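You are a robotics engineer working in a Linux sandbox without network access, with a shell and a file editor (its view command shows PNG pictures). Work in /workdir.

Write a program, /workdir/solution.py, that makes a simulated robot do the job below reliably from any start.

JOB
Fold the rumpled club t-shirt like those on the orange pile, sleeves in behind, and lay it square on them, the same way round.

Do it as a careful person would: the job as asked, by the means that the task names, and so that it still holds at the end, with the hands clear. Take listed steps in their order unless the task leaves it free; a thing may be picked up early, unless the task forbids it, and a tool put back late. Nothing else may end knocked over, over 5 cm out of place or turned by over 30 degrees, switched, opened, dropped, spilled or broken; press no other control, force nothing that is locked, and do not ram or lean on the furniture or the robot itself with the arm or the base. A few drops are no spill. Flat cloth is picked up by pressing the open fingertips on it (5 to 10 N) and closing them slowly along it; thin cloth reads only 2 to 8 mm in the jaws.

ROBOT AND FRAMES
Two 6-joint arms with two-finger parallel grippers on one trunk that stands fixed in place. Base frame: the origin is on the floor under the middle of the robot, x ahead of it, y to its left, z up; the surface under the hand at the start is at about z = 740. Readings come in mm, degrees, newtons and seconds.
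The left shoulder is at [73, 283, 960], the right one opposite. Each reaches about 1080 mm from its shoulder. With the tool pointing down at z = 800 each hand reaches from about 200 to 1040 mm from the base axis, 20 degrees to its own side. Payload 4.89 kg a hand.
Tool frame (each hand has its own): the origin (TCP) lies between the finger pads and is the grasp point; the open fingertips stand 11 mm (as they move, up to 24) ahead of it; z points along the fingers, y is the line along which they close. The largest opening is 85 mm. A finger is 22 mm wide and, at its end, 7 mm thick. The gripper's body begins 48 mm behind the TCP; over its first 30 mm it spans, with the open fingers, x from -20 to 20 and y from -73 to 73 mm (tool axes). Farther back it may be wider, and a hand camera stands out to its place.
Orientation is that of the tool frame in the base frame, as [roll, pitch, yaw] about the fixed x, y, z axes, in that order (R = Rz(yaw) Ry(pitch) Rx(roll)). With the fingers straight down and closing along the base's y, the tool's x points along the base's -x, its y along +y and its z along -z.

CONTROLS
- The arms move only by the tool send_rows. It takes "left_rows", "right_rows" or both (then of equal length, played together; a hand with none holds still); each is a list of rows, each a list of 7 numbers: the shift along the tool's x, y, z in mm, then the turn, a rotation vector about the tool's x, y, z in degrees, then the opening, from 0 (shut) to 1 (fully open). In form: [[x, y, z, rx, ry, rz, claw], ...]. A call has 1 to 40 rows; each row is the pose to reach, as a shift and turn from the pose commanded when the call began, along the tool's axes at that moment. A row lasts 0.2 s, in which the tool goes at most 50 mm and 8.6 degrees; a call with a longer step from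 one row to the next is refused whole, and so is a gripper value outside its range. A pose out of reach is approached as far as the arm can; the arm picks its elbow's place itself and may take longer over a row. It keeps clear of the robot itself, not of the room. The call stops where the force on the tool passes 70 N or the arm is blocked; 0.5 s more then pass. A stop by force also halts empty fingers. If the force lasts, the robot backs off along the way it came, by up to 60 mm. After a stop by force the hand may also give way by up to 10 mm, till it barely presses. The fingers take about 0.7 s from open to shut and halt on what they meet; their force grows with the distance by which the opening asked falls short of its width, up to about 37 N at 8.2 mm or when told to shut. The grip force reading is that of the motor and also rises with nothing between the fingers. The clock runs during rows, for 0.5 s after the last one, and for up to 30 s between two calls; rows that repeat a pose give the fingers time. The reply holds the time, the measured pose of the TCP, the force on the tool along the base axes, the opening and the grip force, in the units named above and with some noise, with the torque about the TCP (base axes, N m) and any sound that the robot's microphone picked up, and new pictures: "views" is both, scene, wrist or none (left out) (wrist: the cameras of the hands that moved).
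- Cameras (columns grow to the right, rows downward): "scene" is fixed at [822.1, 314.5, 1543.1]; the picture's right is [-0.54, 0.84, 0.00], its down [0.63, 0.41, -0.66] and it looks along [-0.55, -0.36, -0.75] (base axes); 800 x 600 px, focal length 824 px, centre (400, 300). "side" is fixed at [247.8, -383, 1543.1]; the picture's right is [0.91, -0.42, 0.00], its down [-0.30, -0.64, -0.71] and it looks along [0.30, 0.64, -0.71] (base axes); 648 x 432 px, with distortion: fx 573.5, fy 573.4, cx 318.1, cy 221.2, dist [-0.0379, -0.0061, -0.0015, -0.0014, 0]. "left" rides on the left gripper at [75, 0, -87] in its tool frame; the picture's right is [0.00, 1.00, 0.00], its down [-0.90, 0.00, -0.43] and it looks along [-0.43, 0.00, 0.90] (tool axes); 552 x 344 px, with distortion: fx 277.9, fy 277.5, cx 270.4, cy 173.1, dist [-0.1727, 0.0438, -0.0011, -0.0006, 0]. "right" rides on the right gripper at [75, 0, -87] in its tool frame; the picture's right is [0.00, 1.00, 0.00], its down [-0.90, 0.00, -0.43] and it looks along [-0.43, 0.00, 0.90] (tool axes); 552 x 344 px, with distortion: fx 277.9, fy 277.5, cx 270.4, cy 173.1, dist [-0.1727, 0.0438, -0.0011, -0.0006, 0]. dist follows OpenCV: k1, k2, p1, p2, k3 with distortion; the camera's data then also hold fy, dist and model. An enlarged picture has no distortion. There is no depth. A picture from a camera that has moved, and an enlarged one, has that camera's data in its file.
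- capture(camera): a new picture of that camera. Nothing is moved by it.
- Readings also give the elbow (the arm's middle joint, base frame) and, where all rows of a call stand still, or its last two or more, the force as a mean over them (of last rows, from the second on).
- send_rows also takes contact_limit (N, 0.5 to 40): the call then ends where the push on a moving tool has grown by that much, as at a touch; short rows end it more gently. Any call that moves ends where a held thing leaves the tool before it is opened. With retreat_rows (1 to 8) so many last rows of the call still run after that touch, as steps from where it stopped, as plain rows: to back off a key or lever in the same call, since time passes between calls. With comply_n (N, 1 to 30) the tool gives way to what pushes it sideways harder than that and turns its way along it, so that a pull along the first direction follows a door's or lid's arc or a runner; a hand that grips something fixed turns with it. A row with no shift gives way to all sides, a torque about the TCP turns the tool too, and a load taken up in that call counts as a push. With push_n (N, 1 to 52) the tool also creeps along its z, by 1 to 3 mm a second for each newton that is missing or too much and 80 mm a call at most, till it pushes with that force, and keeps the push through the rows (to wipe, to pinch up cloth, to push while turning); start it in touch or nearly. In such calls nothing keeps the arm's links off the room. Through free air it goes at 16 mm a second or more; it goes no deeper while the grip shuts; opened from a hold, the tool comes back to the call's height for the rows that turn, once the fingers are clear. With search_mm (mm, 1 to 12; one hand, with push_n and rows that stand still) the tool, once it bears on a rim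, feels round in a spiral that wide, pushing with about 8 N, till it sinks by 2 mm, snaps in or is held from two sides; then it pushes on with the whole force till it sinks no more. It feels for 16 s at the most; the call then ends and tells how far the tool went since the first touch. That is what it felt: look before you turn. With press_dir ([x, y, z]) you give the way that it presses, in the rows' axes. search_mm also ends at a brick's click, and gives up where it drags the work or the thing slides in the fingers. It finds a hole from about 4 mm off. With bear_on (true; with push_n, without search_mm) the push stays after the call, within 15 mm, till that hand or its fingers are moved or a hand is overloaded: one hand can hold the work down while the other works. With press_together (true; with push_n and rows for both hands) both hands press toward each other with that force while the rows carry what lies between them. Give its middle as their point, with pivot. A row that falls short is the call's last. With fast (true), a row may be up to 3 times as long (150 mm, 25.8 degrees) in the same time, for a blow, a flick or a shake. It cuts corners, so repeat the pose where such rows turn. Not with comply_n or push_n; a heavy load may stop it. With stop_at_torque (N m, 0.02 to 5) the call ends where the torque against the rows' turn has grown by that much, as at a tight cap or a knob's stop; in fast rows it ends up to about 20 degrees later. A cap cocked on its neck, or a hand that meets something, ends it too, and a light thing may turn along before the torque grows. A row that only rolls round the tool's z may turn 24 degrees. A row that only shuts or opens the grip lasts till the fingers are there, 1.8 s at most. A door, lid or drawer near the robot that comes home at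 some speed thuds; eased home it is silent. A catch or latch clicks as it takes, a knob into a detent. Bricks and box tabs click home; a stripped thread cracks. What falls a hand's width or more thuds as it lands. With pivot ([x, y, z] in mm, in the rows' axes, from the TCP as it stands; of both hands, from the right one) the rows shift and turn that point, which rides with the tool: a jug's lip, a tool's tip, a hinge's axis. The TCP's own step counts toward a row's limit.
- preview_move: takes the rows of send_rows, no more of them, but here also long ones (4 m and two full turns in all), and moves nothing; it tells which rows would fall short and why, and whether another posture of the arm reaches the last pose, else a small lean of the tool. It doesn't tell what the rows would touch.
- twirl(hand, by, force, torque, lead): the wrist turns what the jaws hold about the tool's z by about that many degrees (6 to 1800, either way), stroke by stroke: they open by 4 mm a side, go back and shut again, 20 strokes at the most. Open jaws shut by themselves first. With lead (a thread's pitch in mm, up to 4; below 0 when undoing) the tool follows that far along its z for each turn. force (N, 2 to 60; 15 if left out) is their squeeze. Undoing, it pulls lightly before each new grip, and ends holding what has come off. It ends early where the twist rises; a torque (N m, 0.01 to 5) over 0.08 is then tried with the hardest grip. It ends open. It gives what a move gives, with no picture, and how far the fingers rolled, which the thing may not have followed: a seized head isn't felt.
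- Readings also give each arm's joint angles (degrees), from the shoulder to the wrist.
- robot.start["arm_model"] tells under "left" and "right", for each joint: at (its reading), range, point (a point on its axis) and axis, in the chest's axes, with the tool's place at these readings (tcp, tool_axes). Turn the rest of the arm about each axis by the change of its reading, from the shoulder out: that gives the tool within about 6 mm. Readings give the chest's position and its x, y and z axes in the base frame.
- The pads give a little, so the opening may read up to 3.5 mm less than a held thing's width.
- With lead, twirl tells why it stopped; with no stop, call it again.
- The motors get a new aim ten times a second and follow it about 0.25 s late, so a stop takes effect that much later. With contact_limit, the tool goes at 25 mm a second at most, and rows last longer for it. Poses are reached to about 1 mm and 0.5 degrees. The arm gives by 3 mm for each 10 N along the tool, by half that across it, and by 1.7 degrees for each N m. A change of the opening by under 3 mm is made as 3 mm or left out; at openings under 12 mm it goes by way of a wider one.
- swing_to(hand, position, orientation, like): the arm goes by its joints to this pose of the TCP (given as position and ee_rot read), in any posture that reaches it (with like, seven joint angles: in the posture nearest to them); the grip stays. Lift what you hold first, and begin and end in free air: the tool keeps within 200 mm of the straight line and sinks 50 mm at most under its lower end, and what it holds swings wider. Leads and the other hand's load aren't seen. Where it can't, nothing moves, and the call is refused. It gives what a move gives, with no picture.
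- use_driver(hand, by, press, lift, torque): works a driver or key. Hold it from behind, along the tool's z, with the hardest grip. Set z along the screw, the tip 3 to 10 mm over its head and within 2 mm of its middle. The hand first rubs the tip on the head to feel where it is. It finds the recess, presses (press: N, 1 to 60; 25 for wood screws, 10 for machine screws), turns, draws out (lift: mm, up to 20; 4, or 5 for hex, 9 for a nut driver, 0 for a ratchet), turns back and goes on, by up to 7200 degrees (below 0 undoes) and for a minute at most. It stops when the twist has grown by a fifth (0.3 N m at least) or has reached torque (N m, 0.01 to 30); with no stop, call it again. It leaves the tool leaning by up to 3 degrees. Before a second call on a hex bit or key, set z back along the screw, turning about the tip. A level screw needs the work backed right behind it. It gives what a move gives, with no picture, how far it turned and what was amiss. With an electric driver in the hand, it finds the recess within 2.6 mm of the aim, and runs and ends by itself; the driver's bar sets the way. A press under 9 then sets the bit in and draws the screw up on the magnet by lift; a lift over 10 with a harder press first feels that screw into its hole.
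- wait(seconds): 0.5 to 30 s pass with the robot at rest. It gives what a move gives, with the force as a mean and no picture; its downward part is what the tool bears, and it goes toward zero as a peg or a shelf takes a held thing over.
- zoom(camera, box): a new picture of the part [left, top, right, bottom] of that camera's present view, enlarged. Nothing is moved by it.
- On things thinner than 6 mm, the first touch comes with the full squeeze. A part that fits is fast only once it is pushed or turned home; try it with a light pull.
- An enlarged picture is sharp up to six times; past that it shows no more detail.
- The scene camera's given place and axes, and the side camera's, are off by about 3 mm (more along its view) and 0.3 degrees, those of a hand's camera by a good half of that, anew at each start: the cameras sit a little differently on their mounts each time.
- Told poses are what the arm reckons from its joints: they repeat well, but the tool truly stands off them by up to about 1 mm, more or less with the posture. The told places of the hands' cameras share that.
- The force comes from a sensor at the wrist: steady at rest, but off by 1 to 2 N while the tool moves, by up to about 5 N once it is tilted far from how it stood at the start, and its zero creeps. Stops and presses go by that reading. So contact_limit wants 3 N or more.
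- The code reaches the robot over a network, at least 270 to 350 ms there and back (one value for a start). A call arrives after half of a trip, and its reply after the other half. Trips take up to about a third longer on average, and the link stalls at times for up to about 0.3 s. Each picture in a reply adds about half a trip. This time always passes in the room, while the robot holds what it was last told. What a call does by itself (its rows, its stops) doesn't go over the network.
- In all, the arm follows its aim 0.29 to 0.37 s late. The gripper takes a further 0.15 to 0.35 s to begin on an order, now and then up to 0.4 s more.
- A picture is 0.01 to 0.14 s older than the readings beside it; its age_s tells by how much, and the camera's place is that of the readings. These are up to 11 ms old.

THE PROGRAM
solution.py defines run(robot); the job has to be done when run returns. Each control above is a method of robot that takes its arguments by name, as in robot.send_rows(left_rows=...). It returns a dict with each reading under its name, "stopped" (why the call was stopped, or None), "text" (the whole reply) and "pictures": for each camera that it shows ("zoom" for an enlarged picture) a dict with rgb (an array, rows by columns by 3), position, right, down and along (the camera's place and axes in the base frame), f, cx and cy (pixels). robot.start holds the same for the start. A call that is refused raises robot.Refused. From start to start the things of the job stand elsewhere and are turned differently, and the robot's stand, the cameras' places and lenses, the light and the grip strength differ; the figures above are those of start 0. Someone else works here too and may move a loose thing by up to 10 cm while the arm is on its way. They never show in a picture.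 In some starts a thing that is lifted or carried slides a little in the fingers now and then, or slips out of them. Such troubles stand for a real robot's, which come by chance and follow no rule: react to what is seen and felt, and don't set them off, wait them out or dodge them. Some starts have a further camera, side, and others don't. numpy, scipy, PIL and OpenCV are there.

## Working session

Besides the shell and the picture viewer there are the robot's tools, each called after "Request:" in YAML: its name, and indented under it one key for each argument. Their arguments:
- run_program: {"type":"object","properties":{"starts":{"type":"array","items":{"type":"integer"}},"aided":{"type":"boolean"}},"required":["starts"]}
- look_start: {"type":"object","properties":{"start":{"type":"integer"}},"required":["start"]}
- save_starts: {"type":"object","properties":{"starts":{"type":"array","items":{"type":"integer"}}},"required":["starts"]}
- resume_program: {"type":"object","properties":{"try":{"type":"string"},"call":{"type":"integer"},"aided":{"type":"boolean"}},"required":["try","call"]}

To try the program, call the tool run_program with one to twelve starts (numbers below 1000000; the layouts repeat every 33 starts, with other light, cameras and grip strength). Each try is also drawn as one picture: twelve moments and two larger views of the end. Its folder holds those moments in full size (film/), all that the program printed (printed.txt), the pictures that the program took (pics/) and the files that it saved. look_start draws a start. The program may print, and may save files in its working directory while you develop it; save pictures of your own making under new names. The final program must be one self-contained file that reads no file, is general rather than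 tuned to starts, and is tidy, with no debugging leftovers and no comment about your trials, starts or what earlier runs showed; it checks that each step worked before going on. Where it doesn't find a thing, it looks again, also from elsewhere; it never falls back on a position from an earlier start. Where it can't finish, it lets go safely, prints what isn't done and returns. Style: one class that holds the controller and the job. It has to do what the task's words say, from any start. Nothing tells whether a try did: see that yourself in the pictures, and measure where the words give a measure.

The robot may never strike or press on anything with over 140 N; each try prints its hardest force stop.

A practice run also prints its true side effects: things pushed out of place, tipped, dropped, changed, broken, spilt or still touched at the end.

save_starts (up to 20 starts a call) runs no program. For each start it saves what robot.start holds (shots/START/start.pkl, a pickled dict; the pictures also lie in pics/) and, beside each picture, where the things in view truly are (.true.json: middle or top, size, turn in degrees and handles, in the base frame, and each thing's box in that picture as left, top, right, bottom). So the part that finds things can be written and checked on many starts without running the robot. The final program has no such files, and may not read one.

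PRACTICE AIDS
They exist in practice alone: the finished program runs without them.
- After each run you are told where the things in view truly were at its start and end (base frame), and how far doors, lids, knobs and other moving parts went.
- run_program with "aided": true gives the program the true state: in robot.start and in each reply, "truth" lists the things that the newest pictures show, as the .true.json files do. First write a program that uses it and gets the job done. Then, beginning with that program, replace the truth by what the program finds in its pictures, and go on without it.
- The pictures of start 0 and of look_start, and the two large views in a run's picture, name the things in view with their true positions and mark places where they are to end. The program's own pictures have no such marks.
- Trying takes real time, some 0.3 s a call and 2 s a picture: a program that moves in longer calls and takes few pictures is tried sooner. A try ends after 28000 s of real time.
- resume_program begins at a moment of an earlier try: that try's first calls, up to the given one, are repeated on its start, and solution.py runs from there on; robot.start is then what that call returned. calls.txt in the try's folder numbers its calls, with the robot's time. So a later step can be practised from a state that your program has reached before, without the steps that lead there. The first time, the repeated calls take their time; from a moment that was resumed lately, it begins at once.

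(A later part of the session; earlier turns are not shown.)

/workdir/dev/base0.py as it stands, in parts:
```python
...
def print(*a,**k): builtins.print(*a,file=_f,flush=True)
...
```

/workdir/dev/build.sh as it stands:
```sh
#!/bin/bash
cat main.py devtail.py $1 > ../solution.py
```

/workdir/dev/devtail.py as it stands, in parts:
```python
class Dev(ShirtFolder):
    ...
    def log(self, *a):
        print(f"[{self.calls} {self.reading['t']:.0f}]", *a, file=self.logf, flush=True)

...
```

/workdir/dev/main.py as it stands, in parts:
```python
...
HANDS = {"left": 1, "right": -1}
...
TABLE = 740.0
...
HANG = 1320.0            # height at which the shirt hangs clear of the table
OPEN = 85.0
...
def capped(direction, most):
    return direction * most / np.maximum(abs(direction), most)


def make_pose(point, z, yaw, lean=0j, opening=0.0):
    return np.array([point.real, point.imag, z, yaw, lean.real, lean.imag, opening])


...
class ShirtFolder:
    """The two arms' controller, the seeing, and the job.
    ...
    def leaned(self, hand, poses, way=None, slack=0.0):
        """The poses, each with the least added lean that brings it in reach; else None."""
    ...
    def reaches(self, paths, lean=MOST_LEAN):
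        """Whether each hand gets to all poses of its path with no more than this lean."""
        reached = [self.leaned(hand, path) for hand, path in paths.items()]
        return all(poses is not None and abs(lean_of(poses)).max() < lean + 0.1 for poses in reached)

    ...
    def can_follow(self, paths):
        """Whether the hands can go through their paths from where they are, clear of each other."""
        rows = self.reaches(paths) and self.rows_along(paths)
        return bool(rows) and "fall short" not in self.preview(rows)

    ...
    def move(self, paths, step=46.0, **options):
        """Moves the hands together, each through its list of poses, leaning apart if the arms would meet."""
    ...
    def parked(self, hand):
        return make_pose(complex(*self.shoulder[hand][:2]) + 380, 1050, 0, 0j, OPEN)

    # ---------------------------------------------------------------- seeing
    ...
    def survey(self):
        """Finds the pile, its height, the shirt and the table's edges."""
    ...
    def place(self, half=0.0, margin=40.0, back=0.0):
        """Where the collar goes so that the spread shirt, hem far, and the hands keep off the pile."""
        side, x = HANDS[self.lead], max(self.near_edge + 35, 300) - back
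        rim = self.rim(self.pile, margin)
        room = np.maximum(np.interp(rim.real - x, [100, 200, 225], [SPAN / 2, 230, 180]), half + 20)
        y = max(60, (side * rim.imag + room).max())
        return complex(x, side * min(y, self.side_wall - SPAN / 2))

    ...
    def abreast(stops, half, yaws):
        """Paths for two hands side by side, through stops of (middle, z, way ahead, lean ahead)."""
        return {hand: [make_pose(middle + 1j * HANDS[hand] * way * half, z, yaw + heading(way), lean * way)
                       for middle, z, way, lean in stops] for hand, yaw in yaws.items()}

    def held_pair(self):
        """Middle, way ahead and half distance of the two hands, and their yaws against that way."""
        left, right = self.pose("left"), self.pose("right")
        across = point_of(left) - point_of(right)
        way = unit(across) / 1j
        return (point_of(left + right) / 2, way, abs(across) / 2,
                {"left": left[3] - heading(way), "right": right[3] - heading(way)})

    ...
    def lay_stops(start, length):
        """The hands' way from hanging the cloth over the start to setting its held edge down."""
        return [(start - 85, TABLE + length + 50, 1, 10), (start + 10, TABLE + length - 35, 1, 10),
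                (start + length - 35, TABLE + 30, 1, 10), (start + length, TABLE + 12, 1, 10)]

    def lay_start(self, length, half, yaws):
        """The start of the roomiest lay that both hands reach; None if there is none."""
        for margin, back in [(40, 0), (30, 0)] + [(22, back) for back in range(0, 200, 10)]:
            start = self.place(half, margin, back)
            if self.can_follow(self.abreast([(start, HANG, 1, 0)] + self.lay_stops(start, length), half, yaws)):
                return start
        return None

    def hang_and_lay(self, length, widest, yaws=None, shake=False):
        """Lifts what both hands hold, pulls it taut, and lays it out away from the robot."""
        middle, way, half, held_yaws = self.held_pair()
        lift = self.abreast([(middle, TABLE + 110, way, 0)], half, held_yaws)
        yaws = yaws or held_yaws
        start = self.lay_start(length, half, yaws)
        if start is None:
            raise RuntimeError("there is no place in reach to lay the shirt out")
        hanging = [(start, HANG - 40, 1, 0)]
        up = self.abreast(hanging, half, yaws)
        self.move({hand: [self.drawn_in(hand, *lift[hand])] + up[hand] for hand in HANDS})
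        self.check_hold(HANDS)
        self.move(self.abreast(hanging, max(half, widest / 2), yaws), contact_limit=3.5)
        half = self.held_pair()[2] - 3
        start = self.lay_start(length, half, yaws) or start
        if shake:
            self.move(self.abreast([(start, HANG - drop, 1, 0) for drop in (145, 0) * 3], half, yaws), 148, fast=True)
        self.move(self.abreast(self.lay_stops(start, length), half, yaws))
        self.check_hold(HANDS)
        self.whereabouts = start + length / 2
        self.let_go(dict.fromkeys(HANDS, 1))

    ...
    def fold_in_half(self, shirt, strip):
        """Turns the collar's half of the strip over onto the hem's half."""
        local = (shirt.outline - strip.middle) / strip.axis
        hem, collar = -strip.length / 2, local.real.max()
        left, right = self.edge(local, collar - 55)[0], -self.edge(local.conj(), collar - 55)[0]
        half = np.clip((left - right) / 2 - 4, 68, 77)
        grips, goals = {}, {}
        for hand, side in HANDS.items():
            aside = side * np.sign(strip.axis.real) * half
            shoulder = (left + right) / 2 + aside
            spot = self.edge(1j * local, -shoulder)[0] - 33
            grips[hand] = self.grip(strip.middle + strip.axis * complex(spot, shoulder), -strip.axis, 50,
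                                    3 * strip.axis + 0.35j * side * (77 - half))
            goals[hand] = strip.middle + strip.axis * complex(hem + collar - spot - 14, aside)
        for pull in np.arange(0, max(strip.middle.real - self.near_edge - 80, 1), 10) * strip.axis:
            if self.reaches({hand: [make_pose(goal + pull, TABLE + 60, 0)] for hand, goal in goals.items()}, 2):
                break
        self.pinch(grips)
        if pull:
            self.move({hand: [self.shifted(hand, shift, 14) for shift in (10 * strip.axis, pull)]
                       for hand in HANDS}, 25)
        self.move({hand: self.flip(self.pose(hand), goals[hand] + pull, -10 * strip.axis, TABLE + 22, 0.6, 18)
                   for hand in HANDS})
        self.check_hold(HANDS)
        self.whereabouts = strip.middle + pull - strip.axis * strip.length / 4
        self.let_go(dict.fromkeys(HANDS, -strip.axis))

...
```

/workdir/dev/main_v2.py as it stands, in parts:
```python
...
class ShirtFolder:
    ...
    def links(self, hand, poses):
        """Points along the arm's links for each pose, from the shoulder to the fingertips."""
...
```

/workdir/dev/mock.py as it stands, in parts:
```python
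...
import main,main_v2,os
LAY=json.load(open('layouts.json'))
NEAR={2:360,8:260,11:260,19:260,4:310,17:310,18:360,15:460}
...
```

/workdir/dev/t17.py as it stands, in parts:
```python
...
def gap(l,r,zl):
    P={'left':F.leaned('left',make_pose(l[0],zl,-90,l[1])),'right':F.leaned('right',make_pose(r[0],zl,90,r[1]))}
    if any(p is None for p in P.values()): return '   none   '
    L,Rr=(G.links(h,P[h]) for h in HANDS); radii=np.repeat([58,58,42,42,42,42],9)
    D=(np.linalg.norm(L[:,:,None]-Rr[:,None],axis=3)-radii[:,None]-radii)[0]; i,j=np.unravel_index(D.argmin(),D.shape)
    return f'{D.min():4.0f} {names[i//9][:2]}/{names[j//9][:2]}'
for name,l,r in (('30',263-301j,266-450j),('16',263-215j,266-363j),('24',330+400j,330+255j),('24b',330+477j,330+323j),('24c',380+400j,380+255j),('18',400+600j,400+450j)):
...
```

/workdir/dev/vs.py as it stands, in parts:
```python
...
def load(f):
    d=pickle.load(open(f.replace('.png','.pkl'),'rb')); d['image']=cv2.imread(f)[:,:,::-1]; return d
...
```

```bash
cd /workdir/dev; python3 - <<'E'
s=open('main.py').read()
def rep(a,b):
    global s
    assert s.count(a)==1,a
    s=s.replace(a,b)
rep("""        return make_pose(complex(*self.shoulder[hand][:2]) + 380, 1050, 0, 0j, OPEN)
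""","""        x, y, _ = self.shoulder[hand]
        aside = min(abs(y), self.side_wall - 115) if hand == self.lead else abs(y)
        return make_pose(complex(x + 380, HANDS[hand] * aside), 1050, 0, 0j, OPEN)
""")
rep("""        middle, way, half, held_yaws = self.held_pair()
        lift""","""        middle, way, half, held_yaws = self.held_pair()
        half = min(half, 95 + half / 2)     # a wide hold gets slack, as the hands wind cloth up when they turn
        lift""")
rep("""        for pull in np.arange(0, max(strip.middle.real - self.near_edge - 80, 1), 10) * strip.axis:
            if self.reaches({hand: [make_pose(goal + pull, TABLE + 60, 0)] for hand, goal in goals.items()}, 2):
                break
""","""        for pull in np.arange(0, max(strip.middle.real - self.near_edge - 80, 1), 10) * strip.axis:
            drawn = pull - capped(pull / 2, 20)     # the strip stretches, so its hem follows less far
            if self.reaches({hand: [make_pose(goal + drawn, TABLE + 60, 0)] for hand, goal in goals.items()}, 20):
                break
""")
rep("goals[hand] + pull, -10","goals[hand] + drawn, -10")
rep("strip.middle + pull - strip.axis","strip.middle + drawn - strip.axis")
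open('main.py','w').write(s)
import json
L=json.load(open('layouts.json')); L['32']=dict(near=207.,left=450.,far=930.,pile=[487,-471],yaw=-81,heap=[498,-201]); json.dump(L,open('layouts.json','w'))
E
cat > x6.py <<'E'


def run(robot):
    d = Dev(robot)
    d.survey()
    d.log("=====")
    yaws = {"left": -90, "right": 90}
    for half in (200, 245, 285):
        try:
            start = d.lay_start(410, half - 30, yaws)
            d.log("HALF", half, "first", start)
            d.move(d.abreast([(start, HANG - 40, 1, 0)], half - 30, yaws))
            d.move(d.abreast([(start, HANG - 40, 1, 0)], half, yaws))
            s2 = d.lay_start(410, half, yaws)
            d.log("second", s2, *[np.round(d.reading[h + "_joint angles"]).astype(int).tolist() for h in HANDS])
            start = s2 or start
            d.move(d.abreast([(start, HANG - drop, 1, 0) for drop in (145, 0) * 3], half, yaws), 148, fast=True)
            d.move(d.abreast(d.lay_stops(start, 410)[:2], half, yaws))
        except (RuntimeError, AttributeError, TypeError) as e:
            d.log("ERR", e, *[np.round(d.reading[h + "_joint angles"]).astype(int).tolist() for h in HANDS])
    print(open("log.txt").read().split("=====")[1][-6000:])
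E
./build.sh x6.py; python3 mock.py 32 24 2 18 15 21 0
```

```text
The shirt lies folded on the pile.
32 place (300+60j) t 235 previews 62 lean 30 ['toss 730', 'hem 787', 'flap lr 3', 'flap lr 3', 'half 666', 'stack']
   camera low left 787 [327. 435. 764.]
   camera low left 787 [352. 435. 764.]
   camera low left 787 [754. 422. 786.]
The shirt lies folded on the pile.
24 place (300+346j) t 285 previews 68 lean 30 ['toss 730', 'hem 787', 'flap l 3', 'flap l 3', 'flap l 3', 'flap l 3', 'half 666', 'stack']
The shirt lies folded on the pile.
2 place (392+234j) t 283 previews 68 lean 30 ['toss 822', 'hem 879', 'flap l 3', 'flap l 3', 'flap l 3', 'flap l 3', 'half 759', 'stack']
The shirt lies folded on the pile.
18 place (394+402j) t 288 previews 71 lean 35 ['toss 824', 'hem 881', 'flap l 3', 'flap l 3', 'flap l 3', 'flap l 3', 'half 640', 'stack']
The shirt lies folded on the pile.
15 place (493+366j) t 312 previews 75 lean 35 ['toss 893', 'hem 920', 'drag 60', 'flap l 3', 'flap l 3', 'flap l 3', 'flap l 3', 'half 700', 'stack']
The shirt lies folded on the pile.
21 place (347+215j) t 282 previews 68 lean 30 ['toss 777', 'hem 834', 'flap l 3', 'flap l 3', 'flap l 3', 'flap l 3', 'half 714', 'stack']
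The shirt lies folded on the pile.
0 place (300+134j) t 229 previews 62 lean 30 ['toss 730', 'hem 787', 'flap lr 3', 'flap lr 3', 'half 666', 'stack']
```

Request:
run_program:
  starts: [57]
  aided: true

```text
start 57: the program ran to its end; ended at 58 s after 80 calls; force stops 0; side effects: none; picture: runs/030_start57/film.png
truly, at the start (base frame, mm): orange t-shirt middle [510.0, 255.0, 770.0], its own corners (two of the hem, then the upper outer ends) [[444.0, 301.0, 742.0], [489.0, 232.0, 745.0], [469.0, 179.0, 741.0], [489.0, 358.0, 741.0]], the middle of its top edge [594.0, 198.0, 749.0], 18% lying open; folded orange t-shirt middle [535.0, -96.0, 771.0], turned -118.0 degrees; folded orange t-shirt middle [545.0, -92.0, 750.0], turned -121.0 degrees
truly, at the end (base frame, mm): orange t-shirt middle [510.0, 255.0, 770.0], its own corners (two of the hem, then the upper outer ends) [[444.0, 301.0, 742.0], [489.0, 232.0, 745.0], [469.0, 179.0, 741.0], [489.0, 358.0, 741.0]], the middle of its top edge [594.0, 198.0, 749.0], 18% lying open
w 3, 10, 11, 12, 13, 14, 15, 16, 1
[65 39] HALF 245 first None
[65 39] ERR unsupported operand type(s) for +: 'NoneType' and 'complex' [-43, -29, 0, 110, 74, 97, -133] [48, 14, 0, 73, 81, 82, -42]
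[66 39]    preview left hand would fall short: row 9 (row 9: the arm would meet the other arm; short by 14.0 mm and 2.0 degrees; another posture of the arm reaches the last pose) right hand would fall short: row 9 (row 9: the arm would meet the other arm; short by 14.0 mm and 1.
[67 39] HALF 285 first (300+362.2279962152332j)
[69 49]   play 5   | l [300, 618, 1280, -90, 0, 0] w0.0 g23 F[0, -1, 0] | r [299, 107, 1280, 90, 0, 0] w0.0 g24 F[0, 0, 0]
[71 51]   play 1   | l [301, 647, 1280, -90, 0, 0] w0.0 g23 F[0, 0, 0] | r [301, 78, 1280, 90, 1, 0] w0.0 g24 F[0, 0, 0]
[72 51]    preview left hand would fall short: row 6 (row 6: the arm would meet the other arm; short by 29.0 mm and 4.0 degrees; another posture of the arm reaches the last pose) right hand would fall short: row 6 (row 6: the arm would meet the other arm; short by 26.0 mm and 2.
[73 51]    preview left hand would fall short: row 6 (row 6: the arm would meet the other arm; short by 32.0 mm and 4.0 degrees; another posture of the arm reaches the last pose) right hand would fall short: row 6 (row 6: the arm would meet the other arm; short by 24.0 mm and 2.
[74 51]    preview left hand would fall short: row 5 (row 5: the arm would meet the other arm; short by 12.0 mm and 2.0 degrees; another posture of the arm reaches the last pose) right hand would fall short: row 5 (row 5: the arm would meet the other arm; short by 24.0 mm and 2.
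[75 51]    preview left hand would fall short: row 5 (row 5: the arm would meet the other arm; short by 26.0 mm and 4.0 degrees; another posture of the arm reaches the last pose) right hand would fall short: row 5 (row 5: the arm would meet the other arm; short by 26.0 mm and 2.
[76 51] second (280+381.3552583677122j) [-67, -19, 0, 81, 61, 90, -158] [50, 11, 0, 53, 64, 90, -40]
[78 56]   play 6 {'fast': True}  | l [280, 666, 1320, -90, 0, 0] w0.0 g23 F[0, -1, 0] | r [280, 96, 1321, 90, 0, 0] w0.0 g24 F[0, 0, 0]
[80 58]   play 7  stopped in row 4 (left hand): the arm was blocked (arm near  | l [243, 666, 1268, -86, 4, 0] w0.0 g23 F[0, 0, 0] | r [242, 96, 1268, 90, 4, 0] w0.0 g24 F[0, 0, 0]
[80 58] ERR stopped in row 4 (left hand): the arm was blocked (arm near the other arm); the commanded pose is now the measured one [-75, -22, 0, 84, 61, 94, -161] [55, 11, 0, 54, 63, 87, -35]
```

```bash
cd /workdir/dev; sed -n '/=====/,$p' ../runs/030_start57/log.txt | cut -c1-170 | grep -v "preview" ; sed -n '/=====/,$p' ../runs/030_start57/log.txt | grep -c preview; python3 - <<'E'
import pickle,numpy as np,main_v2
from main import *
class R: start=pickle.load(open('../shots/24/start.pkl','rb'))
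G=main_v2.ShirtFolder(R); F=ShirtFolder(R)
names=['upper','elbow','fore','w1','w2','tool']
def gap(l,r,zl,lean):
    P={'left':F.leaned('left',make_pose(l,zl,-90,lean)),'right':F.leaned('right',make_pose(r,zl,90,lean))}
    if any(p is None for p in P.values()): return '   none   '
    L,Rr=(G.links(h,P[h]) for h in HANDS); radii=np.repeat([58,58,42,42,42,42],9)
    D=(np.linalg.norm(L[:,:,None]-Rr[:,None],axis=3)-radii[:,None]-radii)[0]; i,j=np.unravel_index(D.argmin(),D.shape)
    return f'{D.min():4.0f} {names[i//9][:2]}/{names[j//9][:2]}'
print(gap(243+666j,242+96j,1268,4+0j))
for y,half in ((346,150),(346,170),(346,200),(346,245),(380,285),(402,150),(402,245),(234,245),(134,245)):
    print(y,half)
    for z,lean in ((1320,0),(1175,0),(1200,10),(1257,10)):
        print('   ',z,*[f'{x}:'+gap(complex(x,y+half),complex(x,y-half),z,complex(lean)) for x in (175,215,255,300,340,380)],sep=' | ')
E
```

```text
[30 24] =====
[32 24] HALF 200 first (300+329.02035528961454j)
[34 30]   play 14   | l [300, 499, 1279, -90, 0, 0] w0.0 g23 F[0, 0, 0] | r [299, 158, 1280, 90, 0, 0] w0.0 g23 F[0, 0, 0]
[36 31]   play 1   | l [299, 530, 1280, -90, 0, 0] w0.0 g24 F[0, 0, 0] | r [300, 129, 1280, 90, 0, 0] w0.0 g24 F[0, 0, 0]
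[39 31] second (300+316.89646938057024j) [-55, -28, 0, 86, 57, 90, -145] [53, 19, 0, 44, 62, 90, -37]
[41 36]   play 6 {'fast': True}  | l [300, 517, 1320, -90, 0, 0] w0.0 g23 F[0, 0, 0] | r [300, 118, 1321, 90, 0, 0] w0.0 g23 F[0, 0, 0]
[43 39]   play 8   | l [309, 515, 1115, -90, 10, 0] w0.0 g23 F[0, 0, -1] | r [310, 116, 1114, 90, 10, 0] w0.0 g23 F[1, 0, 0]
[65 39] HALF 245 first None
[65 39] ERR unsupported operand type(s) for +: 'NoneType' and 'complex' [-43, -29, 0, 110, 74, 97, -133] [48, 14, 0, 73, 81, 82, -42]
[67 39] HALF 285 first (300+362.2279962152332j)
[69 49]   play 5   | l [300, 618, 1280, -90, 0, 0] w0.0 g23 F[0, -1, 0] | r [299, 107, 1280, 90, 0, 0] w0.0 g24 F[0, 0, 0]
[71 51]   play 1   | l [301, 647, 1280, -90, 0, 0] w0.0 g23 F[0, 0, 0] | r [301, 78, 1280, 90, 1, 0] w0.0 g24 F[0, 0, 0]
[76 51] second (280+381.3552583677122j) [-67, -19, 0, 81, 61, 90, -158] [50, 11, 0, 53, 64, 90, -40]
[78 56]   play 6 {'fast': True}  | l [280, 666, 1320, -90, 0, 0] w0.0 g23 F[0, -1, 0] | r [280, 96, 1321, 90, 0, 0] w0.0 g24 F[0, 0, 0]
[80 58]   play 7  stopped in row 4 (left hand): the arm was blocked (arm near  | l [243, 666, 1268, -86, 4, 0] w0.0 g23 F[0, 0, 0] | r [242, 96, 1268, 90, 4, 0] w0.0 g24 
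[80 58] ERR stopped in row 4 (left hand): the arm was blocked (arm near the other arm); the commanded pose is now the measured one [-75, -22, 0, 84, 61, 94, -161] [55, 11
30
  68 up/to
346 150
    | 1320 | 175: -35 up/to | 215:  27 up/to | 255:  86 up/to | 300: 144 up/to | 340: 187 up/to | 380: 208 w1/to
    | 1175 | 175: -41 up/to | 215:  22 up/to | 255:  72 up/to | 300: 127 up/to | 340: 160 w1/w2 | 380: 168 w1/w2
    | 1200 | 175: -20 up/to | 215:  38 up/to | 255:  89 up/to | 300: 139 up/to | 340: 170 w1/w2 | 380: 177 w1/w2
    | 1257 | 175: -16 up/to | 215:  45 up/to | 255:  97 up/to | 300: 146 up/to | 340: 183 up/to | 380: 201 w1/to
346 170
    | 1320 | 175: -51 up/to | 215:  13 up/to | 255:  71 up/to | 300: 134 up/to | 340: 180 up/to | 380: 218 up/to
    | 1175 | 175: -52 up/to | 215:   9 up/to | 255:  65 up/to | 300: 121 up/to | 340: 168 up/to | 380: 202 w1/w2
    | 1200 | 175: -28 up/to | 215:  28 up/to | 255:  84 up/to | 300: 135 up/to | 340: 175 up/to | 380: 210 w1/w2
    | 1257 | 175: -26 up/to | 215:  32 up/to | 255:  89 up/to | 300: 140 up/to | 340: 179 up/to | 380: 213 up/to
346 200
    | 1320 | 175: -31 up/to | 215:   1 up/to | 255:  58 up/to | 300: 123 up/to | 340: 174 up/to | 380: 214 up/to
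    | 1175 | 175: -76 up/to | 215:  -1 up/to | 255:  56 up/to | 300: 120 up/to | 340: 167 up/to | 380: 210 up/to
    | 1200 | 175: -32 up/to | 215:  23 up/to | 255:  80 up/to | 300: 136 up/to | 340: 175 up/to | 380: 212 up/to
    | 1257 | 175: -33 up/to | 215:  23 up/to | 255:  81 up/to | 300: 138 up/to | 340: 178 up/to | 380: 213 up/to
346 245
    | 1320 | 175:  27 el/to | 215:  21 up/to | 255:  60 up/to | 300: 127 up/to | 340: 177 up/to | 380: 219 up/to
    | 1175 | 175: -38 el/to | 215: -21 up/to | 255:  48 up/to | 300: 126 up/to | 340: 178 up/to | 380: 219 up/to
    | 1200 | 175: -34 up/to | 215:  35 up/to | 255:  95 up/to | 300: 147 up/to | 340: 188 up/to | 380: 224 up/to
    | 1257 | 175: -20 up/to | 215:  33 up/to | 255:  93 up/to | 300: 147 up/to | 340: 188 up/to | 380: 224 up/to
380 285
    | 1320 | 175:  58 el/to | 215:  59 up/to | 255:  86 up/to | 300: 133 up/to | 340: 175 up/to | 380: 214 up/to
    | 1175 | 175:  -2 el/to | 215:   6 up/to | 255:  51 up/to | 300: 114 up/to | 340: 166 up/to | 380: 211 up/w2
    | 1200 | 175:   7 up/to | 215:  47 up/to | 255: 100 up/to | 300: 150 up/to | 340: 186 up/to | 380: 220 up/to
    | 1257 | 175:  26 up/to | 215:  56 up/to | 255: 101 up/to | 300: 149 up/to | 340: 186 up/to | 380: 220 up/to
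402 150
    | 1320 | 175: -69 up/to | 215: -16 up/to | 255:  46 up/to | 300: 107 up/to | 340: 150 up/to | 380: 187 up/to
    | 1175 | 175: -91 up/to | 215: -25 up/to | 255:  30 up/to | 300:  91 up/to | 340: 136 up/to | 380: 156 w1/w2
    | 1200 | 175: -58 up/to | 215:   1 up/to | 255:  52 up/to | 300: 103 up/to | 340: 143 up/to | 380: 180 up/to
    | 1257 | 175: -48 up/to | 215:  11 up/to | 255:  61 up/to | 300: 110 up/to | 340: 148 up/to | 380: 182 up/to
402 245
    | 1320 | 175: -16 el/to | 215: -12 up/to | 255:  32 up/to | 300:  91 up/to | 340: 139 up/to | 380: 180 up/to
    | 1175 | 175: -78 el/to | 215: -53 up/to | 255:  19 up/to | 300:  89 up/to | 340: 139 up/to | 380: 178 up/w1
    | 1200 | 175: -58 up/to | 215:   6 up/to | 255:  59 up/to | 300: 107 up/to | 340: 148 up/to | 380: 185 up/to
    | 1257 | 175: -48 up/to | 215:   4 up/to | 255:  57 up/to | 300: 106 up/to | 340: 147 up/to | 380: 184 up/to
234 245
    | 1320 | 175: 120 up/to | 215: 154 up/to | 255: 193 up/to | 300: 238 up/to | 340: 285 up/to | 380: 322 up/to
    | 1175 | 175:  89 up/to | 215: 144 up/to | 255: 193 up/to | 300: 237 up/to | 340: 281 up/to | 380: 318 up/to
    | 1200 | 175: 120 up/to | 215: 165 up/to | 255: 205 up/to | 300: 255 up/to | 340: 289 up/to | 380: 320 up/to
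    | 1257 | 175: 120 up/to | 215: 163 up/to | 255: 205 up/to | 300: 256 up/to | 340: 291 up/to | 380: 321 up/to
134 245
    | 1320 | 175: 334 up/to | 215: 341 up/to | 255: 357 up/to | 300: 375 w1/w2 | 340: 381 w1/w2 | 380: 386 w1/w2
    | 1175 | 175: 325 up/to | 215: 334 up/to | 255: 348 up/to | 300: 370 up/to | 340: 381 w1/w2 | 380: 386 w1/w2
    | 1200 | 175: 317 up/to | 215: 329 up/to | 255: 345 up/to | 300: 375 up/to | 340: 387 w1/w2 | 380: 391 w1/w2
    | 1257 | 175: 321 up/to | 215: 332 up/to | 255: 349 up/to | 300: 379 up/to | 340: 387 w1/w2 | 380: 391 w1/w2
```

```bash
cd /workdir/dev; python3 - <<'E'
s=open('main.py').read()
def rep(a,b):
    global s
    assert s.count(a)==1,a
    s=s.replace(a,b)
rep("""        for margin, back in [(40, 0), (30, 0)] + [(22, back) for back in range(0, 200, 10)]:
            start = self.place(half, margin, back)
            if self.can_follow(self.abreast([(start, HANG, 1, 0)] + self.lay_stops(start, length), half, yaws)):
                return start
""","""        for margin, back in [(40, 0), (30, 0), *product([22], (0, -20, -40, -70, *range(10, 200, 10)))]:
            start = self.place(half, margin, back)
            leeway = self.lay_stops(start - 15, length)[0]      # here one hand comes nearest to the other arm
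            if self.can_follow(self.abreast([(start, HANG, 1, 0), leeway, *self.lay_stops(start, length)], half, yaws)):
                return start
""")
open('main.py','w').write(s)
E
awk 'length>120' main.py; python3 mock.py 32 24 2 18 15 21 0 | grep -v "lies folded"
cat > x7.py <<'E'


class Capped(Dev):
    def advance(self):
        if self.reading["t"] > 420:
            raise KeyboardInterrupt
        return super().advance()

    def lift_off(self):
        raise KeyboardInterrupt


Runner = Capped
E
./build.sh x7.py
```

```text
32 place (300+60j) t 235 previews 62 lean 30 ['toss 730', 'hem 787', 'flap lr 3', 'flap lr 3', 'half 666', 'stack']
   camera low left 781 [327. 421. 764.]
   camera low left 781 [352. 421. 764.]
   camera low left 781 [754. 407. 786.]
24 place (300+346j) t 286 previews 71 lean 33 ['toss 730', 'hem 787', 'flap l 3', 'flap l 3', 'flap l 3', 'flap l 3', 'half 666', 'stack']
2 place (392+234j) t 283 previews 68 lean 30 ['toss 822', 'hem 879', 'flap l 3', 'flap l 3', 'flap l 3', 'flap l 3', 'half 759', 'stack']
18 place (394+402j) t 288 previews 71 lean 35 ['toss 824', 'hem 881', 'flap l 3', 'flap l 3', 'flap l 3', 'flap l 3', 'half 640', 'stack']
15 place (493+366j) t 312 previews 75 lean 35 ['toss 893', 'hem 920', 'drag 60', 'flap l 3', 'flap l 3', 'flap l 3', 'flap l 3', 'half 700', 'stack']
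21 place (347+215j) t 282 previews 68 lean 30 ['toss 777', 'hem 834', 'flap l 3', 'flap l 3', 'flap l 3', 'flap l 3', 'half 714', 'stack']
0 place (300+134j) t 229 previews 62 lean 30 ['toss 730', 'hem 787', 'flap lr 3', 'flap lr 3', 'half 666', 'stack']
```

Request:
run_program:
  starts: [90,123,167,54,183,216]
  aided: true

```text
start 90: the program ran to its end; ended at 285 s after 238 calls; force stops 0; side effects: none; picture: runs/031_start90/film.png
truly, at the start (base frame, mm): orange t-shirt middle [510.0, 255.0, 770.0], its own corners (two of the hem, then the upper outer ends) [[444.0, 301.0, 742.0], [489.0, 232.0, 745.0], [469.0, 179.0, 741.0], [489.0, 358.0, 741.0]], the middle of its top edge [594.0, 198.0, 749.0], 18% lying open; folded orange t-shirt middle [535.0, -96.0, 771.0], turned -118.0 degrees; folded orange t-shirt middle [545.0, -92.0, 750.0], turned -121.0 degrees
truly, at the end (base frame, mm): orange t-shirt middle [531.0, -101.0, 797.0], its own corners (two of the hem, then the upper outer ends) [[639.0, -129.0, 789.0], [604.0, -200.0, 783.0], [490.0, -187.0, 805.0], [522.0, -78.0, 794.0]], the middle of its top edge [643.0, -149.0, 790.0], 27% lying open; folded orange t-shirt middle [535.0, -96.0, 771.0], turned -118.0 degrees; folded orange t-shirt middle [545.0, -92.0, 750.0], turned -121.0 degrees
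The shirt lies folded on the pile.
18 toss hem flap flap flap in_half stack square True

start 123: the program ran to its end; ended at 429 s after 353 calls; force stops 0; side effects: none; picture: runs/031_start123/film.png
truly, at the start (base frame, mm): orange t-shirt middle [510.0, 255.0, 770.0], its own corners (two of the hem, then the upper outer ends) [[444.0, 301.0, 742.0], [489.0, 232.0, 745.0], [469.0, 179.0, 741.0], [489.0, 358.0, 741.0]], the middle of its top edge [594.0, 198.0, 749.0], 18% lying open; folded orange t-shirt middle [535.0, -96.0, 771.0], turned -118.0 degrees; folded orange t-shirt middle [545.0, -92.0, 750.0], turned -121.0 degrees
truly, at the end (base frame, mm): orange t-shirt middle [533.0, -94.0, 795.0], its own corners (two of the hem, then the upper outer ends) [[653.0, -126.0, 796.0], [629.0, -182.0, 786.0], [528.0, -134.0, 797.0], [511.0, -123.0, 791.0]], the middle of its top edge [636.0, -136.0, 794.0], 27% lying open; folded orange t-shirt middle [535.0, -96.0, 771.0], turned -118.0 degrees; folded orange t-shirt middle [545.0, -92.0, 750.0], turned -121.0 degrees
The shirt lies folded on the pile.
15 toss hem hem toss_near hem flap flap flap in_half stack square True

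start 167: the program ran to its end; ended at 420 s after 344 calls; force stops 0; side effects: none; picture: runs/031_start167/film.png
truly, at the start (base frame, mm): orange t-shirt middle [665.0, 166.0, 770.0], its own corners (two of the hem, then the upper outer ends) [[584.0, 167.0, 742.0], [661.0, 135.0, 745.0], [674.0, 80.0, 741.0], [589.0, 239.0, 741.0]], the middle of its top edge [766.0, 166.0, 749.0], 18% lying open; folded orange t-shirt middle [682.0, -155.0, 771.0], turned -85.0 degrees; folded orange t-shirt middle [694.0, -147.0, 750.0], turned -87.0 degrees
truly, at the end (base frame, mm): orange t-shirt middle [679.0, -152.0, 797.0], its own corners (two of the hem, then the upper outer ends) [[789.0, -52.0, 773.0], [809.0, -212.0, 782.0], [732.0, -161.0, 799.0], [680.0, -129.0, 804.0]], the middle of its top edge [787.0, -137.0, 789.0], 27% lying open; folded orange t-shirt middle [682.0, -155.0, 771.0], turned -85.0 degrees; folded orange t-shirt middle [694.0, -147.0, 750.0], turned -87.0 degrees
9 toss hem hem toss_near hem flap flap flap in_half stack square False

start 54: the program ran to its end; ended at 315 s after 262 calls; force stops 0; side effects: none; picture: runs/031_start54/film.png
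truly, at the start (base frame, mm): orange t-shirt middle [640.0, 163.0, 770.0], its own corners (two of the hem, then the upper outer ends) [[561.0, 151.0, 742.0], [641.0, 132.0, 745.0], [663.0, 80.0, 741.0], [554.0, 223.0, 741.0]], the middle of its top edge [740.0, 180.0, 749.0], 18% lying open; folded orange t-shirt middle [658.0, -165.0, 771.0], turned -85.0 degrees; folded orange t-shirt middle [670.0, -157.0, 750.0], turned -88.0 degrees
truly, at the end (base frame, mm): orange t-shirt middle [649.0, -167.0, 793.0], its own corners (two of the hem, then the upper outer ends) [[774.0, -82.0, 787.0], [737.0, -193.0, 807.0], [686.0, -125.0, 794.0], [668.0, -228.0, 791.0]], the middle of its top edge [760.0, -146.0, 789.0], 28% lying open; folded orange t-shirt middle [658.0, -165.0, 771.0], turned -85.0 degrees; folded orange t-shirt middle [670.0, -157.0, 750.0], turned -88.0 degrees
The shirt lies folded on the pile.
17 toss hem flap flap flap flap in_half stack square True

start 183: the program ran to its end; ended at 411 s after 337 calls; force stops 0; side effects: none; picture: runs/031_start183/film.png
truly, at the start (base frame, mm): orange t-shirt middle [640.0, 340.0, 770.0], its own corners (two of the hem, then the upper outer ends) [[566.0, 371.0, 742.0], [625.0, 312.0, 745.0], [616.0, 257.0, 741.0], [598.0, 436.0, 741.0]], the middle of its top edge [735.0, 301.0, 749.0], 18% lying open; folded orange t-shirt middle [704.0, 29.0, 771.0], turned -66.0 degrees; folded orange t-shirt middle [711.0, 37.0, 750.0], turned -68.0 degrees
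truly, at the end (base frame, mm): orange t-shirt middle [694.0, 31.0, 794.0], its own corners (two of the hem, then the upper outer ends) [[767.0, 105.0, 800.0], [815.0, 17.0, 793.0], [730.0, 72.0, 799.0], [674.0, 37.0, 786.0]], the middle of its top edge [799.0, 100.0, 788.0], 29% lying open; folded orange t-shirt middle [704.0, 29.0, 771.0], turned -66.0 degrees; folded orange t-shirt middle [711.0, 37.0, 750.0], turned -68.0 degrees
The shirt lies folded on the pile.
15 toss hem toss hem flap flap flap flap in_half stack square True

start 216: the program ran to its end; ended at 451 s after 337 calls; force stops 0; side effects: none; picture: runs/031_start216/film.png
truly, at the start (base frame, mm): orange t-shirt middle [640.0, 340.0, 770.0], its own corners (two of the hem, then the upper outer ends) [[566.0, 371.0, 742.0], [625.0, 312.0, 745.0], [616.0, 257.0, 741.0], [598.0, 436.0, 741.0]], the middle of its top edge [735.0, 301.0, 749.0], 18% lying open; folded orange t-shirt middle [704.0, 29.0, 771.0], turned -66.0 degrees; folded orange t-shirt middle [711.0, 37.0, 750.0], turned -68.0 degrees
truly, at the end (base frame, mm): orange t-shirt middle [696.0, 25.0, 795.0], its own corners (two of the hem, then the upper outer ends) [[764.0, 110.0, 799.0], [788.0, 31.0, 793.0], [737.0, 44.0, 799.0], [699.0, 43.0, 792.0]], the middle of its top edge [810.0, 71.0, 785.0], 29% lying open; folded orange t-shirt middle [704.0, 29.0, 771.0], turned -66.0 degrees; folded orange t-shirt middle [711.0, 37.0, 750.0], turned -68.0 degrees
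15 toss hem toss hem flap flap flap flap in_half stack square False
```

```bash
cd /workdir/dev; cp main.py ../solution.py; python3 t19.py 031:90 031:123 031:167 031:54 031:183 031:216; python3 t15.py 031; python3 rp.py 031 90,123,167,54,183,216 3 500 end 190; cp ../pics/a.png ../pics/b.png;  python3 rp.py 031 90,123,167,54,183,216 10 200 shirt 330; grep -h "print height\|END" ../runs/031_start{167,216}/log.txt | cut -c1-200
```

```text
031:90   y 330 ax  0 sh  -7 [61, 46] pull 100 moved   0 len 230 logo  56 | hem_y  -9 crease_y   0 logo_y  -4
031:123  y 336 ax  3 sh  -4 [61, 44] pull 120 moved   1 len 234 logo  51 | hem_y  -7 crease_y   2 logo_y   2
031:167  y 223 ax  2 sh  -2 [68, 69] pull  60 moved   2 len 237 logo  48 | hem_y  -3 crease_y   8 logo_y  27
031:54   y 213 ax  5 sh   5 [68, 53] pull  50 moved  -2 len 229 logo  63 | hem_y   0 crease_y  -4 logo_y   7
031:183  y 396 ax  4 sh  -3 [68, 68] pull 260 moved 145 len 225 logo  63 | hem_y  -6 crease_y   1 logo_y   6
031:216  y 396 ax  1 sh  -1 [63, 50] pull 260 moved 145 len 231 logo  54 | hem_y  -2 crease_y  -5 logo_y   1
031 123 strip[184, 196, 190, 184, 179] pk[201, 199, 189, 187] 198x236 END w[203, 209, 213, 198] box242x214 so3
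031 167 strip[194, 186, 182, 178, 174] pk[207, 199, 196, 194] 198x241 END w[208, 225, 225, 221] box239x229 so-1
031 183 strip[184, 211, 196, 183, 171] pk[213, 206, 197, 192] 206x226 END w[214, 229, 231, 227] box250x232 so6
031 216 strip[177, 211, 197, 188, 183] pk[219, 205, 191, 184] 205x234 END w[224, 234, 239, 234] box244x243 so7
031  54 strip[188, 198, 181, 173, 168] pk[208, 206, 193, 184] 206x238 END w[211, 219, 215, 214] box241x223 so9
031  90 strip[191, 197, 187, 185, 184] pk[206, 211, 205, 195] 207x233 END w[203, 223, 220, 214] box243x227 so4
[19 13] print height 773.7673021446543
[339 415] print height None
[344 415] END False [{'name': 'orange t-shirt', 'centre': [679.0, -152.0, 797.0], 'top_z': 832.0, 'own_corners': [[789.0, -52.0, 773.0], [809.0, -212.0, 782.0], [732.0, -161.0, 799.0], [680.0, -129.0,
[23 21] print height 784.5104326317546
[332 446] print height 810.106188891114
[337 446] END False [{'name': 'orange t-shirt', 'centre': [696.0, 25.0, 795.0], 'top_z': 823.0, 'own_corners': [[764.0, 110.0, 799.0], [788.0, 31.0, 793.0], [737.0, 44.0, 799.0], [699.0, 43.0, 792.0]]
```

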